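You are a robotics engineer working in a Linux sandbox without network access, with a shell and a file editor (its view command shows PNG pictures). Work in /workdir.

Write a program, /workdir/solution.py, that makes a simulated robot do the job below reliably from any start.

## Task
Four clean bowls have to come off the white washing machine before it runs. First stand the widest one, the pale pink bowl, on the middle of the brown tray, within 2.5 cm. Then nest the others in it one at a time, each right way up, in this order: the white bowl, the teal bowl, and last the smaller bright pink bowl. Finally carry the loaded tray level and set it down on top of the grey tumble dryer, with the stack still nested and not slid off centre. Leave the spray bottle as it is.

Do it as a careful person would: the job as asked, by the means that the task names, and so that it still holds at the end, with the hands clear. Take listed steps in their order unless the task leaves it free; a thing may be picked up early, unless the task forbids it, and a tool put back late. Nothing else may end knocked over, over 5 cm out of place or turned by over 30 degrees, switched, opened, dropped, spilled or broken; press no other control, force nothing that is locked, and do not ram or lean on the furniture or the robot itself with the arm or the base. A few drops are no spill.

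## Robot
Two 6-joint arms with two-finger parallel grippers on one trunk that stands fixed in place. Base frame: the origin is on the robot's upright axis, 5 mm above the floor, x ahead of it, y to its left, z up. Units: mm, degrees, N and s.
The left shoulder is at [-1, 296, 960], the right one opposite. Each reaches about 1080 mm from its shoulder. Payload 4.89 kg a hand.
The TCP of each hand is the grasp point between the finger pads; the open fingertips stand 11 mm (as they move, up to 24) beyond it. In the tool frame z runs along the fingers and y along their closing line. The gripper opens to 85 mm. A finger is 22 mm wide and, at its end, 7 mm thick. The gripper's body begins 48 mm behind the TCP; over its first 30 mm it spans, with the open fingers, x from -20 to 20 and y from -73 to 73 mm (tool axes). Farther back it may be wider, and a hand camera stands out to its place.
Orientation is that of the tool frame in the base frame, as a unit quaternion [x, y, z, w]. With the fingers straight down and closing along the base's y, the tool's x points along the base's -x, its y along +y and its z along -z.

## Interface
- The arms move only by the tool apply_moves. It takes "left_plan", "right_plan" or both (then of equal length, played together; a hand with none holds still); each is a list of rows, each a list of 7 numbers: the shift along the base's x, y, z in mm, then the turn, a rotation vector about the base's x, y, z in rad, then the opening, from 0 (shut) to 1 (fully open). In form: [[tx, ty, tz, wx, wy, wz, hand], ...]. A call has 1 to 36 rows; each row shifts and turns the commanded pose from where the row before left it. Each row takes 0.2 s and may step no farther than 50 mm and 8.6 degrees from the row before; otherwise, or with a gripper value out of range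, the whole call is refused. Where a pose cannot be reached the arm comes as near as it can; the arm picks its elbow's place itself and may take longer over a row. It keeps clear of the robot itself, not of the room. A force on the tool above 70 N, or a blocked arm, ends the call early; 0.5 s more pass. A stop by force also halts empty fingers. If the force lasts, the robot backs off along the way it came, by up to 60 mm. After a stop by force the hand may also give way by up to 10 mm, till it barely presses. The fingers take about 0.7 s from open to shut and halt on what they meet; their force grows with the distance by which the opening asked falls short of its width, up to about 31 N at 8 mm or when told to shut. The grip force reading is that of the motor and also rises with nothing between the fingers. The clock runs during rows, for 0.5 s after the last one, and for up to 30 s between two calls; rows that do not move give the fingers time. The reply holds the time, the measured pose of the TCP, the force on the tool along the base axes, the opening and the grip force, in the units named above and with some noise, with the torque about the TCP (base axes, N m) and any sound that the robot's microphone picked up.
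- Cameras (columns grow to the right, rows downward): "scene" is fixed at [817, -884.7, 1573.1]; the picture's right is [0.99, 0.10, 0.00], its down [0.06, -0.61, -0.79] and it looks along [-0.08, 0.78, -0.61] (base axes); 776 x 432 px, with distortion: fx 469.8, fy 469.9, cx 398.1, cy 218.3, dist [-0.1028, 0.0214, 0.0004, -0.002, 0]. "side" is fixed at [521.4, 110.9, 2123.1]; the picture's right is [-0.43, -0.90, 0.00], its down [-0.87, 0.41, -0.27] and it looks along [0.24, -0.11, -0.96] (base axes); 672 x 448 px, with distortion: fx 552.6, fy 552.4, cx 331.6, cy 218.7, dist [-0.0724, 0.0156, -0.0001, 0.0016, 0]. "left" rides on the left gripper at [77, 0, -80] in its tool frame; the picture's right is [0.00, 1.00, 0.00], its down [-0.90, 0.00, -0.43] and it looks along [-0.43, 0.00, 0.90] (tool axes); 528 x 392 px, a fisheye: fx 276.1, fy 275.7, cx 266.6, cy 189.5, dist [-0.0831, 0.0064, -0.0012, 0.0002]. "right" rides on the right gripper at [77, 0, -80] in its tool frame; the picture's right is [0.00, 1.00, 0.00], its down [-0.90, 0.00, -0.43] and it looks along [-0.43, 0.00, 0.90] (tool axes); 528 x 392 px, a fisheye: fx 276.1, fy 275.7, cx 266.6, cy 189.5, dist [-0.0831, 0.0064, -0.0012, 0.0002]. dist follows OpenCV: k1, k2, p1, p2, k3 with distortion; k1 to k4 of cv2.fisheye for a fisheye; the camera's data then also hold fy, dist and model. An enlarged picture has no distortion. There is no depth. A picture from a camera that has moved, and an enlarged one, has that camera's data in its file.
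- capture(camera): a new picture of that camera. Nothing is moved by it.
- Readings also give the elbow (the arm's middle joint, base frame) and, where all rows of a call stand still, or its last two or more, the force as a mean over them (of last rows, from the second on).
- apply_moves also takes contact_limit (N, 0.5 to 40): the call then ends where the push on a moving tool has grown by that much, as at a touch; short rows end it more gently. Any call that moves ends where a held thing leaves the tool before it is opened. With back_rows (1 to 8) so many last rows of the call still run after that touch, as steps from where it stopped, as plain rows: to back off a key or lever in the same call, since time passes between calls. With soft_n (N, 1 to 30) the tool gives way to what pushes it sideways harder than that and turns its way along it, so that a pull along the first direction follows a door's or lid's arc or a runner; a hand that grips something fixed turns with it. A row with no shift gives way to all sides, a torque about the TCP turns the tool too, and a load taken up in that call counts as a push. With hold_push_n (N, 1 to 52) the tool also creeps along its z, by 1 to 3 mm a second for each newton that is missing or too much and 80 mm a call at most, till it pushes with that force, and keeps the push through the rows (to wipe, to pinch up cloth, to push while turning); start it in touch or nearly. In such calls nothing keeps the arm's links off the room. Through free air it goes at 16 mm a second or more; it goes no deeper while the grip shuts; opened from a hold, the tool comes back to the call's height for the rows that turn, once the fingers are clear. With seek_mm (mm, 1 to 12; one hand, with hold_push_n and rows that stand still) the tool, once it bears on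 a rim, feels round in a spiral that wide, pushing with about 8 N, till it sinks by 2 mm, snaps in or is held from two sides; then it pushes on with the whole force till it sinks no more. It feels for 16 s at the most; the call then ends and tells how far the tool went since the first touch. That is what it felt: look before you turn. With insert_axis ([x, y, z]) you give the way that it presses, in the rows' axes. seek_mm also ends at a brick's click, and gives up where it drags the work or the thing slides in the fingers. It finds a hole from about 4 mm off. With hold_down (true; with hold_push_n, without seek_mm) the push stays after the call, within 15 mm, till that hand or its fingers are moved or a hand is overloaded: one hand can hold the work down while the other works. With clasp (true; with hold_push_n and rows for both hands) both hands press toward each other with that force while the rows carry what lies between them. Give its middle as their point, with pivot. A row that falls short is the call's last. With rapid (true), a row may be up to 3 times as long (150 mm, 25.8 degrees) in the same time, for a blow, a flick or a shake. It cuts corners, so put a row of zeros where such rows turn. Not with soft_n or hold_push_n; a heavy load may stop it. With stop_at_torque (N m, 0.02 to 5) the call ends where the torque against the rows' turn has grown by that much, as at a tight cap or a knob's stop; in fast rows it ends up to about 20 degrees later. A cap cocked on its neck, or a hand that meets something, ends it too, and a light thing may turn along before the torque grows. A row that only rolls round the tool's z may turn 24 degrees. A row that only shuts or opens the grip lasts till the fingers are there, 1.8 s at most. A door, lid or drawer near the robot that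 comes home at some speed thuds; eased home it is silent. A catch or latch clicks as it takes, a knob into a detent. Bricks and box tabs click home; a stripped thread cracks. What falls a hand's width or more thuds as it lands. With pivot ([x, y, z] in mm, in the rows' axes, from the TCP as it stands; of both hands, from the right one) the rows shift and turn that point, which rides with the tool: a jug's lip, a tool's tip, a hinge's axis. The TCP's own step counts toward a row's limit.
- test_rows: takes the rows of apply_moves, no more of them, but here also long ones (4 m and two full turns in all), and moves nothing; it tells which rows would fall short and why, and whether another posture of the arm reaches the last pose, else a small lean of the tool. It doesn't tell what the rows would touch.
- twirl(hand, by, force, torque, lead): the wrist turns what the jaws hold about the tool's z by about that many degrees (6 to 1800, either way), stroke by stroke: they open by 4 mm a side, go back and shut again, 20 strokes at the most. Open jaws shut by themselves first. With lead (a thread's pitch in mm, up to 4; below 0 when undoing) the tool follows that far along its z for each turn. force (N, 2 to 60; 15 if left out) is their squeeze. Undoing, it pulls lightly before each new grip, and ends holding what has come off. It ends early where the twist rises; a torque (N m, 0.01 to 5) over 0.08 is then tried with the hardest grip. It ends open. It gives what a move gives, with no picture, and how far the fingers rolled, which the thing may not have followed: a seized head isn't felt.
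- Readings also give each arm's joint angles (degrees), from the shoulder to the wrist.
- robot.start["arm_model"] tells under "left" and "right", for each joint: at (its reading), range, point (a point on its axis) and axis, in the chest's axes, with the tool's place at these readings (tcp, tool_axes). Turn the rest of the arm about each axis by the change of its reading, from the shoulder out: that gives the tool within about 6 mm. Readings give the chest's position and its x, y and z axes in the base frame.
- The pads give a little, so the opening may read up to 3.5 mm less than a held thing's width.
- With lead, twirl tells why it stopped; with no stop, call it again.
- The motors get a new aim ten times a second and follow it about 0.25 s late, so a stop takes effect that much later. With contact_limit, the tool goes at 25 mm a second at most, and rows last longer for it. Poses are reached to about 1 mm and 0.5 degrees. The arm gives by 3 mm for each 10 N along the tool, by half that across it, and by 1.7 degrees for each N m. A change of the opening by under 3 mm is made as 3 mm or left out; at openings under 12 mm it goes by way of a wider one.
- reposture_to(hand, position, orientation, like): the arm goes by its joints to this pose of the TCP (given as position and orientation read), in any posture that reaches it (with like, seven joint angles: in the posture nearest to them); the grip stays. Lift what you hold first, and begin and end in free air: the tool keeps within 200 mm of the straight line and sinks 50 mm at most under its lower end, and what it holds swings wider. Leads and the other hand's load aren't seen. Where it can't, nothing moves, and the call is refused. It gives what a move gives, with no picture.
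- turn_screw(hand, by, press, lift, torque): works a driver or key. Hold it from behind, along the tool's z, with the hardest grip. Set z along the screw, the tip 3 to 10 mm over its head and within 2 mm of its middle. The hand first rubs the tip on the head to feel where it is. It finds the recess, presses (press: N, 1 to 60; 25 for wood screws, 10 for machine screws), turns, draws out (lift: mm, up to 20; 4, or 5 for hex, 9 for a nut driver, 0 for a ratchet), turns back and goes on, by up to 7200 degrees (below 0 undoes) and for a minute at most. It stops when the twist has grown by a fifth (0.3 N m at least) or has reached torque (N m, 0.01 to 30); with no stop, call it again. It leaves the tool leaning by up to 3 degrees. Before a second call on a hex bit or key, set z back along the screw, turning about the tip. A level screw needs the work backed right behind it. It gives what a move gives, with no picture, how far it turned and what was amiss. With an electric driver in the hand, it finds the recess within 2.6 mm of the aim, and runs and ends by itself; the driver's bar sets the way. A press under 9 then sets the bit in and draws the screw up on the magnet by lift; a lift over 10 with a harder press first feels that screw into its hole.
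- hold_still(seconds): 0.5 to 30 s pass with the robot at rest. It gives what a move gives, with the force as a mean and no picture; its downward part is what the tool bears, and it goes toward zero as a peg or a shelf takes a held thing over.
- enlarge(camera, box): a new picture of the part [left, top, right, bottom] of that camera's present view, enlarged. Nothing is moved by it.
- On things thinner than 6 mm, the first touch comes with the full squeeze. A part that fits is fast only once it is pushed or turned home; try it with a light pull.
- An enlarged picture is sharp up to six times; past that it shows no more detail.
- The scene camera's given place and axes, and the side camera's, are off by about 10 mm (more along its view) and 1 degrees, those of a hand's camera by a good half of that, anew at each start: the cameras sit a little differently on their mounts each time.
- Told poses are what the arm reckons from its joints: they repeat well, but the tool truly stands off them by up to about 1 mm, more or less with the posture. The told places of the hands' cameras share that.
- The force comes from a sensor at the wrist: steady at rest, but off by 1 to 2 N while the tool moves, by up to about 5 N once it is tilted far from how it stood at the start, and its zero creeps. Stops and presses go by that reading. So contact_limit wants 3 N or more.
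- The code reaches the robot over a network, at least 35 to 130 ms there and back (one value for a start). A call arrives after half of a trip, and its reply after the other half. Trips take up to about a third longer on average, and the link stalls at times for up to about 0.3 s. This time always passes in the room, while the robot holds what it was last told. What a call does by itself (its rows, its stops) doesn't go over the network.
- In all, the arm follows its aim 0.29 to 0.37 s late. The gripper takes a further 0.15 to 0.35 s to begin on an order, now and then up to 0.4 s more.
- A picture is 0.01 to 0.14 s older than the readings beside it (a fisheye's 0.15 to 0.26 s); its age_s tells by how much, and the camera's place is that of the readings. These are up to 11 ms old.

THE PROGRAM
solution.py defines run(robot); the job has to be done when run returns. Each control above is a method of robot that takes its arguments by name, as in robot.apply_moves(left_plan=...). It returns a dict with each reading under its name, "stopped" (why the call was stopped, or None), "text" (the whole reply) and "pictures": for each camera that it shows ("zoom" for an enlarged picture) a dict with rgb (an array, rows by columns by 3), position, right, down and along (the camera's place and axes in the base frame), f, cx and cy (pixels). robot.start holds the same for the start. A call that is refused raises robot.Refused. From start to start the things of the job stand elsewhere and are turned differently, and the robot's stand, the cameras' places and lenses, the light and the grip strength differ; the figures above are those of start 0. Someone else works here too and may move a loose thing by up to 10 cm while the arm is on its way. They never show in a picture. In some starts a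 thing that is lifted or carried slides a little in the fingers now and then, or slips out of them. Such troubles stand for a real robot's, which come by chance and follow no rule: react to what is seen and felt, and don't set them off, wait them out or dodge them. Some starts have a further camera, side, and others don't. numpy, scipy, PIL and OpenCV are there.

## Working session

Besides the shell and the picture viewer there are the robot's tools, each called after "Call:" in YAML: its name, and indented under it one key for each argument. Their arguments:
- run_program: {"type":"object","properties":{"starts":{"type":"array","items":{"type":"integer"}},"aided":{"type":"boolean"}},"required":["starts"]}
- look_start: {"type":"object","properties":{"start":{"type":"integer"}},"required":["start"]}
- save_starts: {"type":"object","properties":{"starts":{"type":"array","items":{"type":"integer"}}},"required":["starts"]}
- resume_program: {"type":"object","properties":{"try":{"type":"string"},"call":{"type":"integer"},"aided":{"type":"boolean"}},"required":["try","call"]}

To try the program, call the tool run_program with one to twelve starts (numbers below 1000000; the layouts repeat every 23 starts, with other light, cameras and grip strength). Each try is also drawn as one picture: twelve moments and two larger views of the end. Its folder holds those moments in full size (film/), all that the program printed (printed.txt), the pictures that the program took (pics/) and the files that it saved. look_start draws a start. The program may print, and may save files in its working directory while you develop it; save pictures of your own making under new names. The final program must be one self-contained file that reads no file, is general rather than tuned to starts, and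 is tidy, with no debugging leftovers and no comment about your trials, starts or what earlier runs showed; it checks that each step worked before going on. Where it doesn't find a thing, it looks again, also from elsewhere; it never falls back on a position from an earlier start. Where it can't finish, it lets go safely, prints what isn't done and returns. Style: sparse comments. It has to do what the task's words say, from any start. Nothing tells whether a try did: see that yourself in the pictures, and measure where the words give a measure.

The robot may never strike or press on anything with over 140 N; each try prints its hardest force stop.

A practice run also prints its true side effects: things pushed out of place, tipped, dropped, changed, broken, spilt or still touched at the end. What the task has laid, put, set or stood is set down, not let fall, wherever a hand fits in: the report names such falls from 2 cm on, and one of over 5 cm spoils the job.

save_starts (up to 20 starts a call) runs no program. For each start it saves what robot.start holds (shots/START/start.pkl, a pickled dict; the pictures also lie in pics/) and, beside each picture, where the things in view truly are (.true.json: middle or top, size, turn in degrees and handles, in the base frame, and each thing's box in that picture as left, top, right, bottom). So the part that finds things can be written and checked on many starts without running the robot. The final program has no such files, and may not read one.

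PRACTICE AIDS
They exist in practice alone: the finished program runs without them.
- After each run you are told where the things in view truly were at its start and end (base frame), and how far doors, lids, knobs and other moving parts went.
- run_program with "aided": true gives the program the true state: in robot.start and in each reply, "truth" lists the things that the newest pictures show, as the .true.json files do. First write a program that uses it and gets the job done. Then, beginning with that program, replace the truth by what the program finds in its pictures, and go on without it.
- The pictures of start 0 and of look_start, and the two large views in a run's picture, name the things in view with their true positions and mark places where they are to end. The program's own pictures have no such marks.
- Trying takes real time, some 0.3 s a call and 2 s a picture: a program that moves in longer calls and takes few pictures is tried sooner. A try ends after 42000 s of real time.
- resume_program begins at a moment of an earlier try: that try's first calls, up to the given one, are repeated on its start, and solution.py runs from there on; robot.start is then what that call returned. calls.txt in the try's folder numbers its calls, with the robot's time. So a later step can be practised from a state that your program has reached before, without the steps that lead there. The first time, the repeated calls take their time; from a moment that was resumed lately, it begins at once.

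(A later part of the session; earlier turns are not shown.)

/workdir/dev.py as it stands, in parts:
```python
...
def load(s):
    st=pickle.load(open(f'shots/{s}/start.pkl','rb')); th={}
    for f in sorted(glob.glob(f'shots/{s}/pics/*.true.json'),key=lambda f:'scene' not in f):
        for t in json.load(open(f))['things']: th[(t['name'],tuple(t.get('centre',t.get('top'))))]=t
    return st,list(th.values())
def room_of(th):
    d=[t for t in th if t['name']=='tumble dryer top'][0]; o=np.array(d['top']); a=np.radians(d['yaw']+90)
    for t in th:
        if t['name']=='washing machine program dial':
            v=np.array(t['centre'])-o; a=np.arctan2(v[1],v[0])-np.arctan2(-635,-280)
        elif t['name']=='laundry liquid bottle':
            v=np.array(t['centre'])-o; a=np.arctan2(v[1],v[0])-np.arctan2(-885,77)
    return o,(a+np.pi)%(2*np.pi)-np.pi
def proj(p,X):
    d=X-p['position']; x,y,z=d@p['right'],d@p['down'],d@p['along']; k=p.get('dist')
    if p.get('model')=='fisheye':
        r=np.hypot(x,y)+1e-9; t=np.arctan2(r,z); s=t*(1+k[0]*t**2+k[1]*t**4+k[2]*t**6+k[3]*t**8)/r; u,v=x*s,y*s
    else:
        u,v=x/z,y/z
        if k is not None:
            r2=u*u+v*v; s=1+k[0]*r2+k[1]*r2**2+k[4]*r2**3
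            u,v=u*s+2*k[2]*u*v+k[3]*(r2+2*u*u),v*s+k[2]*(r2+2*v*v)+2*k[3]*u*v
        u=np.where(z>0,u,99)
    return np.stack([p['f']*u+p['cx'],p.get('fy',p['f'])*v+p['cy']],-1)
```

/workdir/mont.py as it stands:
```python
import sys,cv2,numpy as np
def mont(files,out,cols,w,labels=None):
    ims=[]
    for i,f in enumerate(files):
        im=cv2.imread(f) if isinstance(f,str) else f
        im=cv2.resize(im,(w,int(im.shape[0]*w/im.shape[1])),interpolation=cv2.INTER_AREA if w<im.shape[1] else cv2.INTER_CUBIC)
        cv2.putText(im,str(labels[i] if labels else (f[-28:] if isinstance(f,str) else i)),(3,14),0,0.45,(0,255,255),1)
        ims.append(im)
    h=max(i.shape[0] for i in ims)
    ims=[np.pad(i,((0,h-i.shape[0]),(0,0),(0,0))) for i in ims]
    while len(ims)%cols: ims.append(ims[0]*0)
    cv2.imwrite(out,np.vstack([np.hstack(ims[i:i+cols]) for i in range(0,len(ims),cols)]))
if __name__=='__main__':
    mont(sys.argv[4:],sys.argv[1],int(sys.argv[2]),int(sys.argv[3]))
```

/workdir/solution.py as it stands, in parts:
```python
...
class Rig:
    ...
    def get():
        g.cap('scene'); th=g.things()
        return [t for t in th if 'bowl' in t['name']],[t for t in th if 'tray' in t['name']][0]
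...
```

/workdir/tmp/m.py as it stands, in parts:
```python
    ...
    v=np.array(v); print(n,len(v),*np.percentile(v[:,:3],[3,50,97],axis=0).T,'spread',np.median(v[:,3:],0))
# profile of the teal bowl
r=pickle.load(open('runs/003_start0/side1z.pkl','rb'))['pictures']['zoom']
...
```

View /workdir/tmp/a.png

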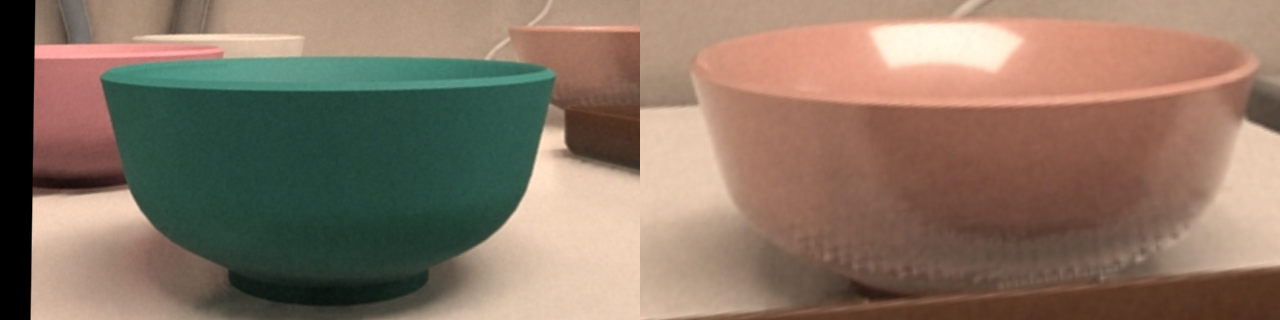

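```bash
cd /workdir; mkdir -p src; cat > src/1_geometry.py <<'E'
"""Nest four bowls on a tray and carry the tray to the tumble dryer with both hands.

Lengths are in mm, angles in radians, poses 4 x 4 matrices in the base frame.
"""

from dataclasses import dataclass
from itertools import product

import cv2
import numpy as np
from scipy.sparse.csgraph import dijkstra
from scipy.spatial.distance import cdist
from scipy.spatial.transform import Rotation

DEG = np.pi / 180
UP = np.array([0.0, 0.0, 1.0])
HANDS = ("left", "right")
OTHER = {"left": "right", "right": "left"}
RNG = np.random.default_rng(0)

# Furniture as (low corner, high corner) in the room frame, which is found in the pictures:
# origin in the middle of the dryer's top, x toward the wall, y to the left.
DRYER = np.array([[-293.0, -298.0, -850.0], [280.0, 298.0, 0.0]])
WASHER = np.array([[-272.0, -934.0, -850.0], [272.0, -338.0, 0.0]])
SHELF = np.array([[10.0, -932.0, 425.0], [312.0, 297.0, 450.0]])
FURNITURE = np.array([
    [[-295, -936, -850], [312, 300, 0]],      # both machines
    [[-370, -936, -850], [0, 300, -45]],      # their controls and doors
    [[5, -940, 422], [312, 305, 700]],        # the shelf with its things
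    [[285, -2000, -850], [900, 2000, 1500]],  # the wall with its fittings
    [[-20, 310, 100], [312, 900, 700]],       # the safe beside the shelf
], float)

TRAY_HALF = np.array([130.0, 80.0])
TRAY_HEIGHT, TRAY_FLOOR, TRAY_WALL = 22.0, 4.0, 3.0
TRAY_TINT = (0.30, -0.22, -1.0)
DRYER_TINT = (0.0, 0.0, -0.43)


@dataclass(frozen=True)
class Bowl:
    """A bowl's pose is the middle of its rim, with z out of its mouth."""

    name: str
    radius: float
    height: float
    wall: float
    flare: float  # lean of the wall from upright
    depth: float  # how far the fingers may reach down the wall and still let it nest
    rise: float   # height of its rim, once in place, over the pose of what it stands in
    tint: tuple   # log of red/green, of blue/green and of green, against the washer's white


BOWLS = (
    Bowl("pale pink bowl", 70.0, 56.5, 4.3, 20 * DEG, 18.0, 60.5, (0.23, -0.05, -0.30)),
    Bowl("white bowl", 55.0, 51.0, 6.1, 18 * DEG, 13.0, 1.5, (0.01, -0.01, 0.0)),
    Bowl("teal bowl", 55.0, 51.0, 5.5, 18 * DEG, 13.0, 18.0, (-0.48, -0.04, -0.47)),
    Bowl("bright pink bowl", 55.0, 51.0, 5.5, 18 * DEG, 13.0, 16.0, (0.34, 0.10, -0.36)),
)


class Unfinished(Exception):
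    """The job cannot be carried on."""


# ---------------------------------------------------------------- geometry

def length(v):
    return np.linalg.norm(v, axis=-1)


def unit(v):
    return v / (length(v)[..., None] + 1e-12)


def vector(x, y, z):
    return np.stack(np.broadcast_arrays(x, y, z), axis=-1).astype(float)


def heading(angle):
    return vector(np.cos(angle), np.sin(angle), 0.0)


def bearing(v):
    return np.arctan2(v[..., 1], v[..., 0])


def wrap(angle):
    return (angle + np.pi) % (2 * np.pi) - np.pi


def grid(*axes):
    return np.stack(np.meshgrid(*axes, indexing="ij"), axis=-1).reshape(-1, len(axes)).astype(float)


def pose_of(position, axes=np.eye(3)):
    position = np.asarray(position, float)
    pose = np.zeros(np.broadcast_shapes(position.shape[:-1], axes.shape[:-2]) + (4, 4))
    pose[..., :3, :3], pose[..., :3, 3], pose[..., 3, 3] = axes, position, 1.0
    return pose


def place(pose):
    return pose[..., :3, 3]


def yaw_of(pose):
    return bearing(pose[..., :3, 0])


def tilt_of(pose):
    return np.arccos(np.clip(pose[..., 2, 2], -1, 1))


def rotation(rotvec):
    rotvec = np.asarray(rotvec, float)
    return Rotation.from_rotvec(rotvec.reshape(-1, 3)).as_matrix().reshape(rotvec.shape + (3,))


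def shift(x, y, z):
    return pose_of(vector(x, y, z))


def turn(x, y, z):
    return pose_of(np.zeros(3), rotation(vector(x, y, z)))


def level_pose(state):
    """Pose from (x, y, z, yaw)."""
    state = np.asarray(state, float)
    return pose_of(state[..., :3], rotation(state[..., 3:] * UP))


def tipped_pose(state):
    """Pose from (x, y, z) and a turn about a level axis (about x, about y)."""
    return pose_of(state[..., :3], rotation(vector(state[..., 3], state[..., 4], 0.0)))


def tipped_state(pose):
    return np.r_[place(pose), unit(np.cross(UP, pose[:3, 2]))[:2] * tilt_of(pose)]


def inverse(pose):
    return np.linalg.inv(pose)


def apply(pose, points):
    return points @ np.swapaxes(pose[..., :3, :3], -1, -2) + place(pose)[..., None, :]


def difference(a, b):
    """The shift and the rotation vector that lead from pose a to pose b."""
    return np.r_[place(b) - place(a), Rotation.from_matrix(b[:3, :3] @ a[:3, :3].T).as_rotvec()]


def line(a, b, count=8):
    steps = np.linspace(0, 1, count)[:, None] * difference(a, b)
    return pose_of(place(a) + steps[:, :3], rotation(steps[:, 3:]) @ a[:3, :3])


def signed_gap(excess):
    return length(np.maximum(excess, 0)) + np.minimum(excess.max(axis=-1), 0)


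def box_gap(points, box):
    return signed_gap(np.maximum(box[0] - points, points - box[1]))


def find_route(start, goal, nodes, is_free, step):
    """Finely spaced states from start to goal, by way of some of the nodes, or None."""
    def between(a, b):
        return np.linspace(a, b, int(np.abs((b - a) / step).max()) + 2)[1:]

    if is_free(between(start, goal)).all():
        return [between(start, goal)]
    nodes = np.vstack([start, goal, nodes[is_free(nodes)][:160]])
    cost = cdist(nodes / step, nodes / step) + 4.0
    passed = set()
    for _ in range(900):
        parents = dijkstra(cost, indices=0, return_predecessors=True)[1]
        if parents[1] < 0:
            break
        chain = [1]
        while chain[0] != 0:
            chain.insert(0, parents[chain[0]])
        legs = list(zip(chain, chain[1:]))
        for a, b in set(legs) - passed:
            if is_free(between(nodes[a], nodes[b])).all():
                passed.add((a, b))
            else:
                cost[a, b] = cost[b, a] = np.inf
        if passed.issuperset(legs):
            return [between(nodes[a], nodes[b]) for a, b in legs]
    return None


E
cat > src/2_arm.py <<'E'
# ---------------------------------------------------------------- arm model

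TIP = 24.2  # fingertips beyond the TCP at small openings
FULL_OPENING, TRAVEL_OPENING, RELEASE_OPENING = 85.0, 28.0, 13.0
TRUNK = np.array([[[-90, -540, 0], [175, 540, 805]], [[-110, -70, 0], [30, 70, 1900]]], float)


def gripper_balls(opening):
    """Balls (x, y, z, radius) in the tool frame that cover the fingers and their links."""
    half, back = opening / 2, 13 * (opening / FULL_OPENING) ** 3
    one = np.array([[5, half + 3, 18 - back, 6], [-5, half + 3, 18 - back, 6],
                    [0, half + 4, 2 - back, 12], [0, half + 17, -22 - back, 17],
                    [0, 0.7 * half + 34, -42 - back, 15], [0, 0.2 * half + 51, -64 - back, 15]])
    return np.vstack([one, one * [1, -1, 1, 1]])


class Arm:
    """Kinematics of one arm with its elbow up.

    A posture is the heading of the arm's plane, the upper arm's lean from upright, the elbow's
    bend, the wrist link's lean from upright, and the last two joints.
    """

    UPPER, FORE, OFFSET, WRIST, TOOL = 425.0, 392.0, 134.0, 100.0, 242.0
    PALM = np.array([[0, 0, -72, 32], [0, 0, -105, 40], [0, 0, -150, 42], [0, 0, -195, 42],
                     [0, 0, -240, 46], [0, 0, -265, 46], [80, 0, -92, 28], [50, 0, -125, 22]], float)
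    NEAR_BODY, HAND = slice(0, 19), slice(-16, None)

    def __init__(self, hand, start):
        self.base = np.add(start["arm_model"][hand]["point"][0], start["chest position"])
        self.inward = 1.0 if hand == "right" else -1.0

    def solve(self, pose):
        x, z = pose[..., :3, 0], pose[..., :3, 2]
        wrist = place(pose) - self.TOOL * z - self.base
        swing = np.arcsin(np.minimum(self.OFFSET / length(wrist[..., :2]), 1))
        plane = bearing(wrist) - self.inward * swing
        ahead, left = heading(plane), heading(plane + np.pi / 2)
        link = unit(np.cross(z, left))
        end = wrist - self.WRIST * link
        out, up = (end * ahead).sum(-1), end[..., 2]
        cosine = (out ** 2 + up ** 2 - self.UPPER ** 2 - self.FORE ** 2) / (2 * self.UPPER * self.FORE)
        bend = np.arccos(np.clip(cosine, -1, 1)) * (swing < 1.0)
        lean = np.arctan2(out, up) - np.arctan2(self.FORE * np.sin(bend), self.UPPER + self.FORE * np.cos(bend))
        nod = np.arctan2((link * ahead).sum(-1), link[..., 2])
        sway = np.arccos(np.clip(self.inward * (z * left).sum(-1), -1, 1))
        roll = np.arctan2(-(x * np.cross(z, link)).sum(-1), -(x * link).sum(-1))
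        return np.stack([plane, lean, bend, nod, sway, roll], axis=-1)

    @staticmethod
    def slack(posture):
        """Angle left before the nearest joint limit or singular posture; negative if past it."""
        plane, lean, bend, nod, sway, roll = np.moveaxis(posture / DEG, -1, 0)
        wrist = lean + bend + 90 - nod
        return DEG * np.min([160 - abs(plane), lean + 40, 108 - lean, bend - 12, 156 - bend, wrist + 55,
                             265 - wrist, 68 - abs(sway - 90), 168 - abs(roll)], axis=0)

    def skeleton(self, posture):
        plane, lean, bend, nod, sway, roll = np.moveaxis(posture[..., None], -2, 0)
        ahead, left = heading(plane[..., 0]), heading(plane[..., 0] + np.pi / 2)
        side = self.inward * left
        elbow = self.base + self.UPPER * (np.sin(lean) * ahead + np.cos(lean) * UP)
        end = elbow + self.FORE * (np.sin(lean + bend) * ahead + np.cos(lean + bend) * UP)
        link = np.sin(nod) * ahead + np.cos(nod) * UP
        z = np.cos(sway) * side + np.sin(sway) * np.cross(left, link)
        x = -np.cos(roll) * link - np.sin(roll) * np.cross(z, link)
        tcp = end + self.OFFSET * side + self.WRIST * link + self.TOOL * z
        return elbow, end, side, link, pose_of(tcp, np.stack([x, np.cross(z, x), z], axis=-1))

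    def tool(self, posture):
        return self.skeleton(posture)[-1]

    def balls(self, posture, opening=TRAVEL_OPENING):
        """Centres and radii of balls that cover the arm and its hand."""
        elbow, end, side, link, tool = self.skeleton(posture)
        wrist = end + self.OFFSET * side
        parts = [(self.base + 0 * side, 75), (self.base + 140 * side, 75)]
        parts += [(self.base + k / 7 * (elbow - self.base) + 138 * side, 54) for k in range(1, 7)]
        parts += [(elbow + k * side, 66) for k in (145, 75, 10)]
        parts += [(elbow + k / 9 * (end - elbow) + 7 * side, 44) for k in range(1, 9)]
        parts += [(end + k * side, 48) for k in (-15, 35, 85)]
        parts += [(wrist + k * link, 47) for k in (-22, 15, 55)]
        hand = np.vstack([self.PALM, gripper_balls(opening)])
        centres = np.concatenate([np.stack([c for c, _ in parts], axis=-2), apply(tool, hand[:, :3])], axis=-2)
        return centres, np.r_[[r for _, r in parts], hand[:, 3]]

    def own_gap(self, balls):
        centres, radii = balls
        gap = balls_gap((centres[..., :self.NEAR_BODY.stop - 2, :], radii[:self.NEAR_BODY.stop - 2]),
                        (centres[..., self.HAND, :], radii[self.HAND]))
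        for box in TRUNK:
            gap = np.minimum(gap, (box_gap(centres, box) - radii).min(axis=-1))
        return gap


def balls_gap(a, b):
    squares = (a[0] ** 2).sum(-1)[..., :, None] + (b[0] ** 2).sum(-1)[..., None, :]
    distance = np.sqrt(np.maximum(squares - 2 * a[0] @ np.swapaxes(b[0], -1, -2), 0))
    return (distance - a[1][:, None] - b[1]).min(axis=(-1, -2))


E
cat > src/3_vision.py <<'E'
# ---------------------------------------------------------------- vision

UNSEEN = 0.3  # edge support granted to a point that a picture cannot show
PROFILE = np.array([[1, 0], [0.88, 0.55], [0.80, 0.70], [0.68, 0.80], [0.45, 1]])  # radius, depth


class View:
    """A picture in log colours with its camera, and a mask of what the robot leaves in sight."""

    def __init__(self, picture):
        self.lens = picture
        axes = np.column_stack([picture["right"], picture["down"], picture["along"]])
        self.pose = pose_of(picture["position"], axes)
        self.tones = {0: np.log(np.asarray(picture["rgb"], np.float32) + 10)}
        self.white = np.percentile(self.tones[0], 90, axis=(0, 1))
        self.clear = np.ones(self.tones[0].shape[:2], np.uint8)
        if picture.get("model") == "fisheye":
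            lit = (cv2.GaussianBlur(self.tones[0], (0, 0), 2).max(axis=2) > np.log(20)).astype(np.uint8)
            self.clear[:] = 0
            cv2.fillConvexPoly(self.clear, cv2.convexHull(cv2.findNonZero(lit)), 1)
        self.clear = cv2.erode(self.clear, np.ones((13, 13), np.uint8), borderValue=0)

    def project(self, points):
        x, y, z = np.moveaxis((points - place(self.pose)) @ self.pose[:3, :3], -1, 0)
        k = self.lens.get("dist")
        if self.lens.get("model") == "fisheye":
            r = np.hypot(x, y) + 1e-9
            angle = np.minimum(np.arctan2(r, z), 1.6)
            scale = angle * np.polyval([*k[::-1], 1], angle ** 2) / r
            u, v = x * scale, y * scale
        else:
            z = np.maximum(z, np.hypot(x, y) / 1.5 + 1e-6)
            u, v = x / z, y / z
            if k is not None:
                r2 = u * u + v * v
                scale = np.polyval([k[4], k[1], k[0], 1], r2) + 2 * (k[2] * v + k[3] * u)
                u, v = u * scale + k[3] * r2, v * scale + k[2] * r2
        f = self.lens["f"]
        return np.stack([f * u + self.lens["cx"], self.lens.get("fy", f) * v + self.lens["cy"]], axis=-1)

    def hide(self, points):
        outline = cv2.convexHull(np.round(self.project(points)).astype(np.int32))
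        cv2.fillConvexPoly(self.clear, outline, 0)

    def hide_balls(self, centres, radii):
        shell = unit(grid(*[(-1, -0.4, 0.4, 1)] * 3))
        for centre, radius in zip(centres, radii):
            if (centre - place(self.pose)) @ self.pose[:3, 2] > radius:
                self.hide(centre + radius * shell)

    @staticmethod
    def read(image, pixels):
        flat = pixels.reshape(-1, 2).astype(np.float32)
        rows = np.pad(flat, ((0, -len(flat) % 1024), (0, 0))).reshape(-1, 1024, 2)
        values = cv2.remap(image, rows, None, cv2.INTER_LINEAR, borderMode=cv2.BORDER_REPLICATE)
        return values.reshape((-1,) + image.shape[2:])[:len(flat)].reshape(pixels.shape[:-1] + image.shape[2:])

    def tint_at(self, pixels, blur):
        if blur not in self.tones:
            self.tones[blur] = cv2.GaussianBlur(self.tones[0], (0, 0), 0.7 * blur)
        r, g, b = np.moveaxis(self.read(self.tones[blur], pixels) - self.white, -1, 0)
        return np.stack([r - g, b - g, g], axis=-1)

    def tint(self, points, blur=1):
        pixels = self.project(points)
        return self.tint_at(pixels, blur), self.read(self.clear, pixels) > 0

    def sides(self, points, tangents, blur):
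        """Tints to the left and right of a directed edge, and where it is in sight."""
        pixels = self.project(points)
        left = blur * unit(self.project(points + tangents) - pixels)[..., ::-1] * [1, -1]
        return self.tint_at(pixels + left, blur), self.tint_at(pixels - left, blur), self.read(self.clear, pixels) > 0

    def balance(self, room):
        """Take the washer's top as white."""
        pixels = self.project(apply(room, grid(*np.linspace(WASHER[0] + 25, WASHER[1] - 25, 30).T[:2], [0])))
        tones = self.read(self.tones[0], pixels)[self.read(self.clear, pixels) > 0]
        tones = tones[(np.ptp(tones - self.white, axis=1) < 0.16) & (tones[:, 1] > self.white[1] - 0.5)]
        if len(tones) > 40:
            self.white = np.median(tones[tones[:, 1] >= np.median(tones[:, 1])], axis=0)


def likeness(tint, wanted, shade=0.5):
    """0 to 1: how well a tint passes for the wanted one, paler, deeper or shaded."""
    hue = np.array(wanted[:2])
    strength = np.clip(tint[..., :2] @ hue / (hue @ hue + 1e-9), 0.75, 1.6)
    miss = length(tint[..., :2] - strength[..., None] * hue) / (0.05 + 0.1 * length(hue))
    return np.exp(-0.5 * (miss ** 2 + ((tint[..., 2] - wanted[2]) / shade) ** 2))


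def edge_strength(left, right, typical=0.12):
    contrast = length((left - right) * [1.5, 1.5, 1])
    return contrast / (contrast + typical)


def support(values, seen):
    return np.where(seen, values, UNSEEN).mean(axis=-1)


def seen_mean(values, seen):
    return (values * seen).sum(axis=-1) / np.maximum(seen.sum(axis=-1), 1)


def climb(score, start, spread, blurs, size=200):
    """Maximise score(states, blur) by the cross-entropy method, from coarse to fine."""
    mean, spread = np.array(start, float), np.array(spread, float)
    shape = np.eye(len(mean))
    for blur in blurs:
        draws = RNG.standard_normal((size, len(mean))) @ np.linalg.cholesky(shape).T
        best = draws[np.argsort(-score(mean + draws * spread, blur))[:size // 10]]
        mean = mean + best.mean(axis=0) * spread
        shape = 0.15 * shape + 0.8 * best.T @ best / len(best)
    return mean


def find_mount(view, tool, opening):
    """Offset of a hand camera in its own axes, from where it sees the finger pads."""
    inner, tip = opening / 2, TIP - 13.2 * (opening / FULL_OPENING) ** 3
    corners = np.array([[11, inner + 7, tip - 7], [11, inner + 7, tip], [11, inner, tip],
                        [-11, inner, tip], [-11, inner, tip - 24]])
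    points, tangents = [], []
    for outline in (corners * [1, -1, 1], corners[::-1]):
        for a, b in zip(apply(tool, outline), apply(tool, outline[1:])):
            points.append(np.linspace(a, b, 12)[2:-2])
            tangents.append(np.tile(unit(a - b), (8, 1)))
    points, tangents = np.vstack(points), np.vstack(tangents)

    def score(offsets, blur):
        pad, beyond, _ = view.sides(points - (offsets @ view.pose[:3, :3].T)[:, None], tangents, blur)
        step = np.maximum(beyond[..., 2] - pad[..., 2], 0)
        return (step / (step + 0.6) * (pad[..., 2] < -0.4)).mean(axis=-1)

    offsets = grid(*[np.arange(-12, 13, 1.5)] * 3)
    offset = climb(score, offsets[np.argmax(score(offsets, 3))], [1.5] * 3, (2, 2, 2, 1, 1, 1, 1))
    return offset, score(offset[None], 2)[0]


def border(box, count=14):
    """Points and tangents anticlockwise round the top of a box."""
    (x0, y0, _), (x1, y1, z) = box
    corners = np.array([[x0, y0, z], [x1, y0, z], [x1, y1, z], [x0, y1, z], [x0, y0, z]])
    points = np.linspace(corners[:-1], corners[1:], count + 2, axis=1)[:, 1:-1]
    return points.reshape(-1, 3), np.repeat(unit(np.diff(corners, axis=0)), count, axis=0)


def room_colours(view, rooms):
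    total = 0.0
    for box, tint in ((WASHER, (0, 0, 0)), (DRYER, DRYER_TINT), (SHELF, (0.2, -0.32, -0.27))):
        spots = grid(*np.linspace(box[0] + 40, box[1] - 40, 5).T[:2], [box[1, 2]])
        found, seen = view.tint(apply(rooms, spots), 2)
        total = total + support(likeness(found, tint, 0.2), seen) / 3
    return total


def room_edges(view, rooms, blur):
    total = 0.0
    for box, tint in ((WASHER, (0, 0, 0)), (DRYER, DRYER_TINT)):
        points, tangents = border(box)
        top, beyond, seen = view.sides(apply(rooms, points), apply(rooms, tangents) - place(rooms)[..., None, :], blur)
        total = total + support(edge_strength(top, beyond) * likeness(top, tint), seen) / 2
    return total


def find_room(views):
    """The room frame, roughly, from the colours and edges of the two tops and the shelf."""
    def colours(states, _=None):
        return np.mean([room_colours(view, level_pose(states)) for view in views], axis=0)

    def both(states, blur):
        return colours(states) + np.mean([room_edges(view, level_pose(states), blur) for view in views], axis=0)

    ahead, left, yaw = grid(np.arange(300, 1400, 80), np.arange(-700, 1400, 80), np.arange(-90, 91, 9) * DEG).T
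    states = np.c_[ahead[:, None] * heading(yaw) + left[:, None] * heading(yaw + np.pi / 2) - DRYER[0] * UP, yaw]
    found = np.array([climb(colours, state, [40, 40, 0, 5 * DEG], [2] * 4)
                      for state in states[np.argsort(-colours(states))[:6]]])
    state = found[np.argmax(both(found, 8))]
    for view in views:
        view.balance(level_pose(state))
    state = climb(both, state, [25, 25, 0, 3 * DEG], (8, 8, 8, 8, 4, 4, 4, 4))
    return level_pose(state), colours(state[None])[0]


def fit_room(views, room):
    def score(states, blur):
        return sum(room_edges(view, level_pose(states), blur) for view in views)

    return level_pose(climb(score, [*place(room), yaw_of(room)], [14, 14, 0, 1.5 * DEG], (8, 8, 4, 4, 4, 2, 2, 2)))


def bowl_evidence(view, bowl, poses, blur, nested=False, count=48):
    """Edge strength on the outline and on the rim, and colour in the mouth, each with its mask."""
    angles = np.linspace(0, 2 * np.pi, count, endpoint=False)
    out, along = heading(angles), heading(angles + np.pi / 2)
    tangents = along @ np.swapaxes(poses[:, :3, :3], 1, 2)
    eye = apply(inverse(poses), place(view.pose)[None])
    # The outline is the hull of the body's rings as they appear in the plane of the rim.
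    radii, depths = (PROFILE[:1 if nested else None] * [bowl.radius, bowl.height]).T
    scale = np.abs(eye[..., 2] / (eye[..., 2] + depths + 1e-6))
    rings = (1 - scale)[..., None, None] * (eye * [1, 1, 0])[:, None] + (scale * radii)[..., None, None] * out
    outermost = (rings * out).sum(-1).argmax(axis=1)
    outline = np.take_along_axis(rings, outermost[:, None, :, None], axis=1)[:, 0]
    facing = np.sign(eye[..., 2:])
    inside, beyond, seen = view.sides(apply(poses, outline), facing * tangents, blur)
    evidence = [(edge_strength(inside, beyond) * (0.6 + 0.4 * likeness(inside, bowl.tint, 1.0)), seen)]
    for radius in (bowl.radius, bowl.radius - RIM):
        inside, beyond, seen = view.sides(apply(poses, radius * out), tangents, blur)
        evidence.append((edge_strength(inside, beyond, 0.08), seen))
    mouth, seen = view.tint(apply(poses, bowl.radius * out * np.resize([0.85, 0.6, 0.85, 0.3], count)[:, None]))
    return evidence + [(likeness(mouth, bowl.tint), seen)]


RIM = 3.5
BOWL_WEIGHTS = (1.0, 0.7, 0.25, 0.5)


def bowl_score(views, bowl, states, blur, nested=False, count=48):
    poses = tipped_pose(states)
    return sum(weight * support(*part) for view in views
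               for weight, part in zip(BOWL_WEIGHTS, bowl_evidence(view, bowl, poses, blur, nested, count)))


def bowl_quality(views, bowl, pose, nested=False):
    parts = [bowl_evidence(view, bowl, pose[None], 1.5, nested) for view in views]
    values = [seen_mean(*np.concatenate(part, axis=-1))[0] for part in zip(*parts)]
    return np.r_[values, sum(part[1][1].mean() for part in parts)]


def fit_bowl(views, bowl, guess, spread, tip=0.0, nested=False):
    size = max(view.lens["f"] / length(place(guess) - place(view.pose)) for view in views) * max(spread)
    blurs = [blur for blur in (8, 8, 8, 4, 4, 4) if blur < size] + [2, 2, 2, 2, 1, 1, 1, 1]
    state = climb(lambda states, blur: bowl_score(views, bowl, states, blur, nested),
                  tipped_state(guess), [*spread, tip, tip], blurs)
    return tipped_pose(state)


def tray_evidence(view, poses, blur, count=12):
    points, tangents = border(np.array([[*-TRAY_HALF, 0], [*TRAY_HALF, TRAY_HEIGHT]]), count)
    out = np.cross(tangents, UP)
    tangents = tangents @ np.swapaxes(poses[:, :3, :3], 1, 2)
    foot = points - TRAY_INSET[0] * out - (TRAY_HEIGHT - TRAY_INSET[1]) * UP
    sight = apply(inverse(poses), place(view.pose)[None]) - points
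    wall_shows = (sight * out).sum(-1) > sight[..., 2] * TRAY_INSET[0] / TRAY_HEIGHT
    inside, beyond, seen = view.sides(apply(poses, np.where(wall_shows[..., None], foot, points)), tangents, blur)
    browner = np.maximum((inside - beyond) @ [1.0, -1.0, -0.5], 0)
    evidence = [(browner / (browner + 0.25), seen)]
    inside, beyond, seen = view.sides(apply(poses, points), tangents, blur)
    evidence.append((edge_strength(inside, beyond), seen))
    floor, seen = view.tint(apply(poses, points * [0.85, 0.8, 0.5]))
    return evidence + [(likeness(floor, TRAY_TINT), seen)]


TRAY_INSET = (1.0, 1.0)
TRAY_WEIGHTS = (1.0, 0.2, 0.3)


def tray_score(views, states, blur, count=12):
    poses = level_pose(states)
    return sum(weight * support(*part) for view in views
               for weight, part in zip(TRAY_WEIGHTS, tray_evidence(view, poses, blur, count)))


def tray_quality(views, pose):
    parts = [tray_evidence(view, pose[None], 1.5) for view in views]
    values = [seen_mean(*np.concatenate(part, axis=-1))[0] for part in zip(*parts)]
    return np.r_[values, sum(part[0][1].mean() for part in parts)]


def fit_tray(views, guess, spread):
    state = climb(lambda states, blur: tray_score(views, states, blur),
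                  [*place(guess), yaw_of(guess)], [*spread, spread[0] / 150], (8, 8, 4, 4, 4, 2, 2, 2, 1, 1, 1))
    return level_pose(state)


E
cat > build.sh <<'E'
cd /workdir; cat src/[0-9]_*.py > core.py; if [ -n "$1" ]; then cat core.py "$@" > solution.py; else cp core.py solution.py; fi
E
sh build.sh; cat > tmp/t1.py <<'E'
import sys,time; sys.path.insert(0,'.')
from dev import load,room_of
from core import *
np.set_printoptions(precision=1,suppress=True,linewidth=170)
for s in range(32):
    st,th=load(s); o,a=room_of(th); t0=time.time()
    arms={h:Arm(h,st) for h in HANDS}; T={h:pose_of(st[h+'_position'],Rotation.from_quat(st[h+'_orientation']).as_matrix()) for h in HANDS}
    V={c:View(p) for c,p in st['pictures'].items()}; out=[]
    for h in HANDS:
        q=arms[h].solve(T[h]); assert abs(arms[h].tool(q)-T[h]).max()<1e-6
        if s==0: print(q/DEG,st[h+'_joint angles'])
        off,sc=find_mount(V[h],T[h],st[h+'_width']); out+=[off,round(sc,2)]; V[h].pose=V[h].pose@shift(*off)
        c,r=arms[h].balls(q,85)
        for n,v in V.items(): v.hide_balls(*((c[-8:],r[-8:]+2) if n==h else (c,r)))
    room,sc=find_room([V[c] for c in('scene','left','right')])
    print(s,*out,'room',place(room)-o,round((yaw_of(room)-a)/DEG,1),round(sc,2),round(time.time()-t0,1))
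E
python3 tmp/t1.py
```

```text
[-26.3   4.2  85.9  90.   90.  -26.3] [26.3, 4.2, 0.0, 85.8, 90.0, 90.0, 26.3]
[-14.2   2.5  83.7  90.   90.  -14.2] [-14.2, 2.5, 0.0, 83.7, 86.2, 90.0, -14.2]
0 [2.5 0.7 2.6] 0.34 [-2.1 -2.2  2. ] 0.45 room [ 2.4 -5.   5. ] -1.0 0.38 0.9
1 [-1.7 -3.7  3.7] 0.29 [ 0.  -4.2 -2.8] 0.5 room [-4.7 -5.4  8. ] 0.1 0.51 0.8
2 [-6.2 -6.8 -6.5] 0.27 [-3.7 -2.1  9.1] 0.36 room [ -0.2 -14.8   9. ] -0.8 0.52 0.8
3 [ 2.2 -3.6  3.8] 0.34 [-5.8 -7.3 -7. ] 0.34 room [-8.1  5.4 -3. ] -0.2 0.52 0.8
4 [-3.8  1.5  6.7] 0.33 [  2.2  -1.4 -13.9] 0.35 room [ 5.7 -7.5  1. ] -1.3 0.52 0.8
5 [-4.4 -3.1  2.1] 0.38 [-4.4 -0.5 15.3] 0.55 room [ 0.4 -6.3 -8. ] -0.4 0.46 0.7
6 [6.5 3.3 2.9] 0.49 [-4.4  0.1 -3.5] 0.46 room [-19.5  21.3  -7. ] 2.2 0.45 0.8
7 [4.3 2.3 2.2] 0.33 [-0.3 -7.1 -4.1] 0.34 room [12.8 -9.8 -8. ] -0.2 0.52 0.8
8 [ -1.4 -10.3  -1.6] 0.35 [ 3.  -3.6  2.5] 0.51 room [-2.9 -8.5  2. ] -0.4 0.49 0.8
9 [-7.  -3.9  1.8] 0.35 [ 1.5 -0.9  1.1] 0.35 room [-2.3  2.3 -5. ] 0.2 0.49 0.8
10 [-2.3 -0.6  0.7] 0.33 [0.3 3.8 2.2] 0.49 room [-23.8  -4.5  -4. ] -0.4 0.49 0.8
11 [-0.7 -3.4  9.6] 0.35 [ 5.  -4.1 -2.5] 0.38 room [-4.1 -4.1  9. ] -1.0 0.55 0.8
12 [-0.6 -5.6 -0.9] 0.36 [-5.9 -1.1  8.1] 0.5 room [-2.4  0.8  0. ] -0.6 0.45 0.8
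13 [-3.7 -1.7  9.2] 0.36 [ 3.  -0.5 -5.2] 0.51 room [13.2 -5.2  0. ] -1.7 0.49 0.8
14 [ 4.2 -0.9  1.5] 0.35 [ 2.4 -0.   4.4] 0.35 room [-0.8 -7.4  5. ] -0.1 0.51 0.8
15 [1.1 2.4 0.2] 0.34 [  3.2 -10.5   6.5] 0.35 room [-12.2  -0.9  -5. ] -1.0 0.49 0.8
16 [-2.2  4.3  7.4] 0.3 [1.5 0.2 7. ] 0.39 room [ 2.  -7.8  4. ] -1.1 0.5 0.8
17 [-1.4  0.5  3.4] 0.31 [-5.1 -1.6 11.9] 0.43 room [ 8.7 -5.6  7. ] -0.8 0.49 0.8
18 [-0.8 -9.  -6.7] 0.34 [-4.8  2.9 11.5] 0.35 room [ 2.2 -1.9  0. ] -0.6 0.51 0.8
19 [-0.6 -2.7  4.3] 0.37 [ 3.1  1.7 -5.5] 0.36 room [ 9.7  4.8 -6. ] -1.2 0.46 0.8
20 [-1.3 -2.8 -3.5] 0.33 [2.5 1.7 4. ] 0.39 room [-1.1  0.6 -6. ] -0.0 0.5 0.8
21 [ 2.5 -1.8  4.1] 0.38 [ 3.1 -6.9 -1. ] 0.42 room [ 13.1 -14.9   1. ] -1.1 0.51 0.8
22 [ 3.8 -4.5  0.9] 0.32 [-1.3 -2.7  2.7] 0.51 room [-6.6 -8.6 -1. ] -0.8 0.45 0.8
23 [  3.3  -1.6 -11.9] 0.29 [ -9.   -0.1 -10.1] 0.43 room [  176.3 -1157.4     0. ] 2.4 0.38 0.7
24 [ 4.9 -2.7 -2.6] 0.3 [ 3.4 -6.9 -4.5] 0.36 room [ 2.3  7.5 -9. ] -1.4 0.44 0.8
25 [ 0.8  1.5 -0.3] 0.34 [-0.7 -4.5 -7.8] 0.51 room [-10.2  -8.5   2. ] 0.0 0.53 0.8
26 [-0.6  1.   3.9] 0.41 [ 2.2 -0.9 -3. ] 0.35 room [ 0.1 -2.4 -2. ] -1.2 0.46 0.8
27 [-4.4  2.5  7.7] 0.3 [-0.2 -4.  -7.8] 0.42 room [-34.  -22.4  -6. ] 78.8 0.36 0.8
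28 [-0.7 -1.2  4.7] 0.35 [-1.4  1.2  2. ] 0.43 room [ -716.5 -1589.9     5. ] -23.5 0.36 0.8
29 [ -1.7   0.1 -12.5] 0.47 [ 1.3 -7.4  4.8] 0.35 room [ 0.2 -5.8  0. ] -0.3 0.46 0.8
30 [-4.   1.9 -2.1] 0.31 [-0.8  0.2  3.5] 0.38 room [ 1.7 -1.1 -1. ] -0.4 0.45 0.8
31 [ 1.7  2.3 -7.4] 0.32 [-3.5  5.4 -8. ] 0.35 room [-61.6 -13.1   2. ] 1.0 0.46 0.8
```

```bash
cd /workdir; cat > tmp/t2.py <<'E'
import sys,time; sys.path.insert(0,'.')
from dev import load,room_of
from core import *
from mont import mont
ims=[]
for s,h in((0,'left'),(1,'right'),(2,'left'),(4,'right'),(5,'right'),(23,'left')):
    st,th=load(s); T=pose_of(st[h+'_position'],Rotation.from_quat(st[h+'_orientation']).as_matrix()); v=View(st['pictures'][h])
    off,sc=find_mount(v,T,st[h+'_width']); v.pose=v.pose@shift(*off)
    im=(255*(v.lens['rgb'][...,::-1]/255.)**0.6).astype(np.uint8); K=4
    im=cv2.resize(im,None,fx=K,fy=K,interpolation=cv2.INTER_CUBIC)
    for sg in(-1,1):
        for u in v.project(apply(T,grid((-11,11),(sg*42.6,sg*49.6),(11,-26)))): cv2.circle(im,tuple(np.round((u+.5)*K-.5).astype(int)),2,(0,255,0),-1)
        x,y=(v.project(apply(T,np.array([[0,sg*46,-5.]])))[0]*K).astype(int)
        ims.append(im[y-200:y+160,x-130:x+130].copy())
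mont(ims,'tmp/a.png',6,260)
E
python3 tmp/t2.py
```

```text
(no output)
```

View /workdir/tmp/a.png

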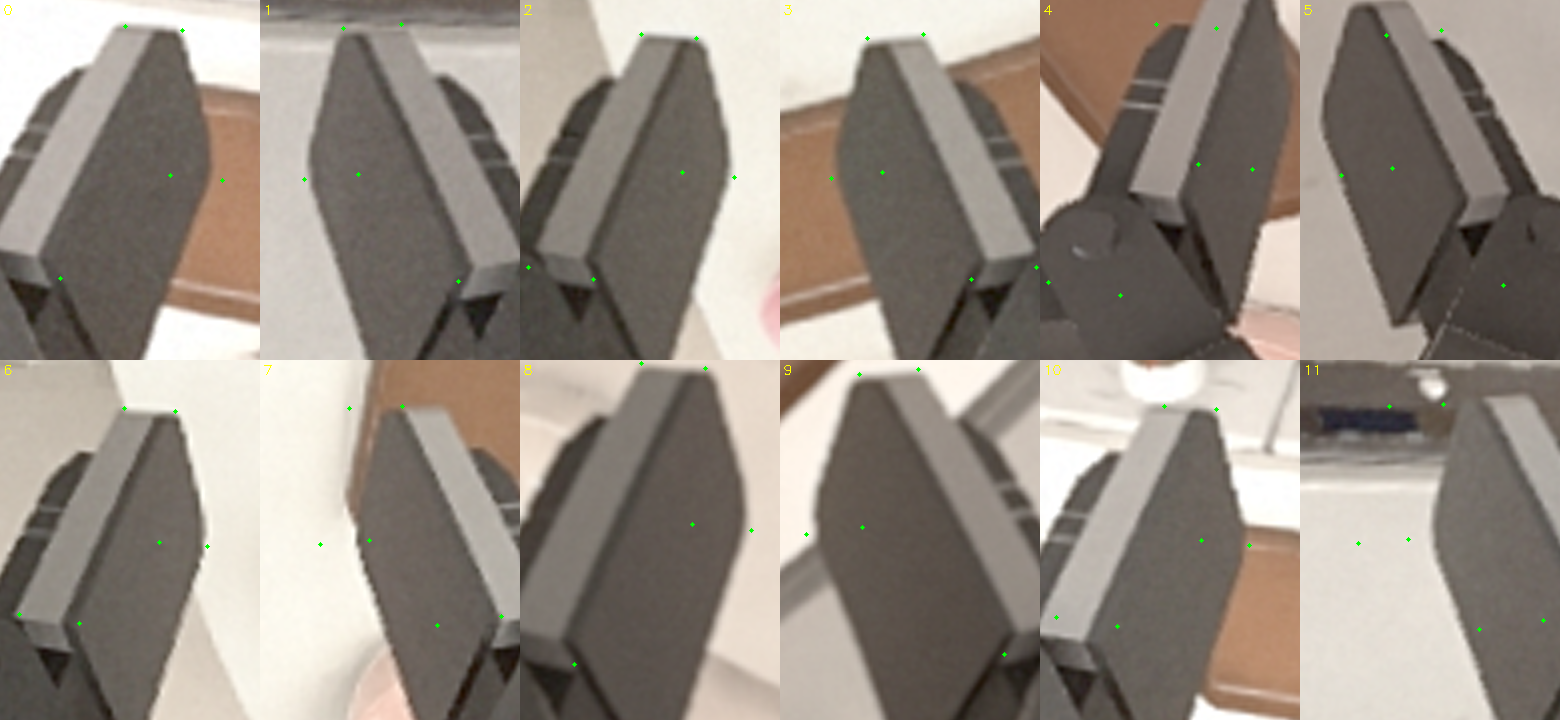

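```bash
cd /workdir; cat > ed.py <<'E'
import re
def swap(path,name,new):
    """replace top-level def/class or a method (name with leading 4 spaces in new)"""
    s=open(path).read(); new=new.strip('\n')
    ind=re.match(r' *',new).group()
    m=re.search(r'^(%s@\w+\n)?%s(def|class) %s\b.*\n(?:(?:%s[ ]+.*)?\n)*'%(ind,ind,name,ind),s,re.M)
    assert m,name
    old=m.group(); tail=old[len(old.rstrip('\n')):]
    open(path,'w').write(s[:m.start()]+(new+tail if new else '')+s[m.end():])
def sub(path,a,b):
    s=open(path).read(); assert s.count(a)==1,(s.count(a),a); open(path,'w').write(s.replace(a,b))
E
python3 - <<'E'
from ed import *
swap('src/3_vision.py','find_mount','''
PAD = [11.0, 7.0, 1.0, 37.5, 0.0]


def find_mount(view, tool, opening):
    """How a hand camera sits off its given pose, from where it sees the open finger pads."""
    side, thick, rubber, long, extra = PAD
    inner, tip = opening / 2 + extra, TIP - 13.2
    corners = np.array([[-side, inner, tip - 28], [-side, inner, tip], [side, inner, tip],
                        [side, inner + thick, tip], [side, inner + thick, tip - long],
                        [side, inner + rubber, tip - long], [side, inner + rubber, tip]])
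    corners = apply(inverse(view.pose) @ tool, np.stack([corners, corners * [1, -1, 1]]))
    points = np.linspace(corners[:, :-1], corners[:, 1:], 10, axis=2)[:, :, 2:-2].reshape(-1, 3)
    tangents = np.repeat(unit(np.diff(corners, axis=1)), 6, axis=1).reshape(-1, 3) @ view.pose[:3, :3].T

    def score(states, blur):
        left, right, _ = view.sides(apply(view.pose @ inverse(level_pose(states)), points), tangents, blur)
        dark = np.clip(-np.minimum(left[..., 2], right[..., 2]) / 0.3, 0, 1)
        return np.sqrt((edge_strength(left, right, 0.25) * dark).reshape(len(states), 2, -1).mean(-1).prod(-1))

    states = grid(np.arange(-14, 15), np.arange(-14, 15), np.arange(-22, 23, 2), [0])
    found = np.array([climb(score, state, [0.7, 0.7, 1.5, 0.6 * DEG], (2, 2, 1, 1, 1, 1, 1), 120)
                      for state in states[np.argsort(-score(states, 2))[:6]]])
    scores = score(found, 1)
    return level_pose(found[scores.argmax()]), scores.max()
''')
E
sh build.sh; cat > tmp/t3.py <<'E'
import sys,time; sys.path.insert(0,'.')
from dev import load,room_of
import core
from core import *
np.set_printoptions(precision=2,suppress=True,linewidth=170)
D=[]
for s in range(32):
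    st,th=load(s)
    for h in HANDS: D.append((View(st['pictures'][h]),pose_of(st[h+'_position'],Rotation.from_quat(st[h+'_orientation']).as_matrix()),st[h+'_width']))
def ev(D): 
    R=[find_mount(*d) for d in D]; return np.array([[*place(m),yaw_of(m)/DEG,s] for m,s in R])
for rnd in range(2):
  for i,d in enumerate((0.4,0.4,0.3,0.7,0.6)):
    v=[]; b=PAD[i]
    for k in(-1,0,1): PAD[i]=b+k*d; v.append(ev(D[:16])[:,4].mean())
    c=v[0]-2*v[1]+v[2]; k=np.clip(-(v[2]-v[0])/2/c,-1.5,1.5) if c<0 else np.argmax(v)-1
    PAD[i]=b+k*d
  print(np.array(PAD),np.array(v))
R=ev(D); print(R.mean(0),R.std(0),np.sort(R[:,4]))
E
python3 tmp/t3.py
```

```text
[10.6   6.47  1.45 37.52 -0.25] [0.6  0.6  0.59]
[10.51  6.89  1.9  37.34 -0.27] [0.61 0.61 0.61]
[-0.45 -0.69  2.53  0.08  0.61] [3.51 3.63 6.98 0.58 0.02] [0.56 0.57 0.58 0.58 0.58 0.58 0.58 0.59 0.59 0.59 0.59 0.59 0.59 0.59 0.59 0.59 0.6  0.6  0.6  0.6  0.6  0.6  0.61 0.61 0.61 0.61 0.61 0.61 0.61 0.61 0.61 0.61 0.62
 0.62 0.62 0.62 0.62 0.62 0.62 0.62 0.62 0.62 0.62 0.63 0.63 0.63 0.63 0.63 0.63 0.63 0.63 0.63 0.63 0.63 0.63 0.63 0.64 0.65 0.65 0.65 0.65 0.66 0.66 0.68]
```

```bash
cd /workdir; python3 - <<'E'
from ed import *
P='src/3_vision.py'
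sub(P,'PAD = [11.0, 7.0, 1.0, 37.5, 0.0]','PAD = [10.6, 6.8, 1.7, 37.4, 0.0]')
swap(P,'room_colours','''
def room_colours(view, rooms):
    floor = np.array([[-750, -950, -850], [-420, 300, -850]])
    total = 0.0
    for box, tint in ((WASHER, (0, 0, 0)), (DRYER, DRYER_TINT), (SHELF, SHELF_TINT), (floor, FLOOR_TINT)):
        spots = grid(*np.linspace(box[0] + 40, box[1] - 40, 5).T[:2], [box[1, 2]])
        found, seen = view.tint(apply(rooms, spots), 2)
        seen &= box is not SHELF or place(view.pose)[2] > SHELF[1, 2] - DRYER[0, 2]
        total = total + support(likeness(found, tint, 0.25), seen) / 4
    return total
''')
swap(P,'find_room','''
def find_room(views):
    """The room frame, roughly, from the colours and edges of the furniture, and how well it fits."""
    def colours(states, _=None):
        return np.mean([room_colours(view, level_pose(states)) for view in views], axis=0)

    def both(states, blur):
        return colours(states) + np.mean([room_edges(view, level_pose(states), blur) for view in views], axis=0)

    ahead, left, yaw = grid(np.arange(350, 1300, 70), np.arange(-700, 1400, 70), np.arange(-88, 89, 8) * DEG).T
    states = np.c_[ahead[:, None] * heading(yaw) + left[:, None] * heading(yaw + np.pi / 2) - DRYER[0] * UP, yaw]
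    found = np.array([climb(both, state, [45, 45, 0, 5 * DEG], [8] * 5, 100)
                      for state in best_apart(states, colours(states), 130, 16)])
    state = found[np.argmax(both(found, 8))]
    for view in views:
        view.balance(level_pose(state))
    state = climb(both, state, [25, 25, 0, 3 * DEG], (8, 8, 8, 8, 4, 4, 4, 4))
    return level_pose(state), both(state[None], 8)[0]
''')
sub(P,'PAD = [','''def best_apart(states, scores, distance, count):
    """The best states, no two of them nearer than the distance."""
    scores, chosen = scores.copy(), []
    while len(chosen) < count and np.isfinite(scores.max()):
        chosen.append(states[scores.argmax()])
        scores[length(states[:, :2] - chosen[-1][:2]) < distance] = -np.inf
    return chosen


PAD = [''')
sub('src/1_geometry.py','''TRAY_TINT = (0.30, -0.22, -1.0)
DRYER_TINT = (0.0, 0.0, -0.43)
''','''
# Tints are the logs of red/green, of blue/green and of green, against the washer's white.
TRAY_TINT, DRYER_TINT = (0.30, -0.22, -1.0), (0.0, 0.0, -0.43)
SHELF_TINT, FLOOR_TINT = (0.20, -0.32, -0.27), (0.19, -0.26, -0.74)
''')
sub('src/1_geometry.py',"    tint: tuple   # log of red/green, of blue/green and of green, against the washer's white","    tint: tuple")
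E
sh build.sh; cat >> dev.py <<'E'
def start_views(s):
    import core as C
    st,th=load(s)
    arms={h:C.Arm(h,st) for h in C.HANDS}; T={h:C.pose_of(st[h+'_position'],C.Rotation.from_quat(st[h+'_orientation']).as_matrix()) for h in C.HANDS}
    V={c:C.View(p) for c,p in st['pictures'].items()}
    for h in C.HANDS: V[h].pose=V[h].pose@C.find_mount(V[h],T[h],st[h+'_width'])[0]
    for h in C.HANDS:
        c,r=arms[h].balls(arms[h].solve(T[h]),85)
        for n,v in V.items(): v.hide_balls(*((c[-12:],r[-12:]+2) if n==h else (c,r)))
    return st,th,V
E
cat > tmp/t1.py <<'E'
import sys,time,os; sys.path.insert(0,'.')
from dev import *
from core import *
np.set_printoptions(precision=0,suppress=True,linewidth=170)
for s in sorted(map(int,os.listdir('shots'))):
    st,th,V=start_views(s); o,a=room_of(th); t0=time.time()
    room,sc=find_room([V[c] for c in('scene','left','right')])
    print(s,place(room)-o,round((yaw_of(room)-a)/DEG,1),round(sc,2),end=' | ')
E
python3 tmp/t1.py
```

```text
0 [ 3. -6.  5.] -1.0 0.81 | 1 [-2. -5.  8.] -0.1 1.02 | 2 [ -1. -15.   9.] -0.6 1.05 | 3 [-6.  2. -3.] -0.4 1.01 | 4 [ 5. -7.  1.] -1.2 0.96 | 5 [ 1. -5. -8.] -0.3 0.97 | 6 [-19.  19.  -7.] 2.0 0.87 | 7 [14. -9. -8.] -0.3 1.03 | 8 [-3. -6.  2.] -0.3 0.96 | 9 [ 2. -0. -5.] -0.3 0.98 | 10 [-14. -10.  -4.] -0.9 0.99 | 11 [-3. -4.  9.] -1.0 1.12 | 12 [-2.  0.  0.] -0.6 0.86 | 13 [16. -4.  0.] -1.3 1.02 | 14 [ 1. -7.  5.] -0.4 1.0 | 15 [-8.  0. -5.] -0.7 0.95 | 16 [ 4. -8.  4.] -1.1 1.0 | 17 [172.  -3.   7.] -0.6 0.93 | 18 [29.  4.  0.] 10.6 0.89 | 19 [ 9.  6. -6.] -1.3 0.9 | 20 [ 5. -1. -6.] -0.4 0.96 | 21 [ 14. -15.   1.] -1.1 1.06 | 22 [-4. -8. -1.] -0.1 0.89 | 23 [-9. -5.  0.] -1.1 0.85 | 24 [-6.  1. -9.] -0.1 0.89 | 25 [-8. -7.  2.] 0.1 0.99 | 26 [-11.  -1.  -2.] -0.2 0.95 | 27 [ 9. -2.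 -6.] -0.8 0.84 | 28 [-16. -24.   5.] -1.4 0.74 | 29 [ 0. -6.  0.] -0.3 0.95 | 30 [ 2.  2. -1.] -0.4 0.91 | 31 [  5. -11.   2.] -0.8 0.85 | 
```

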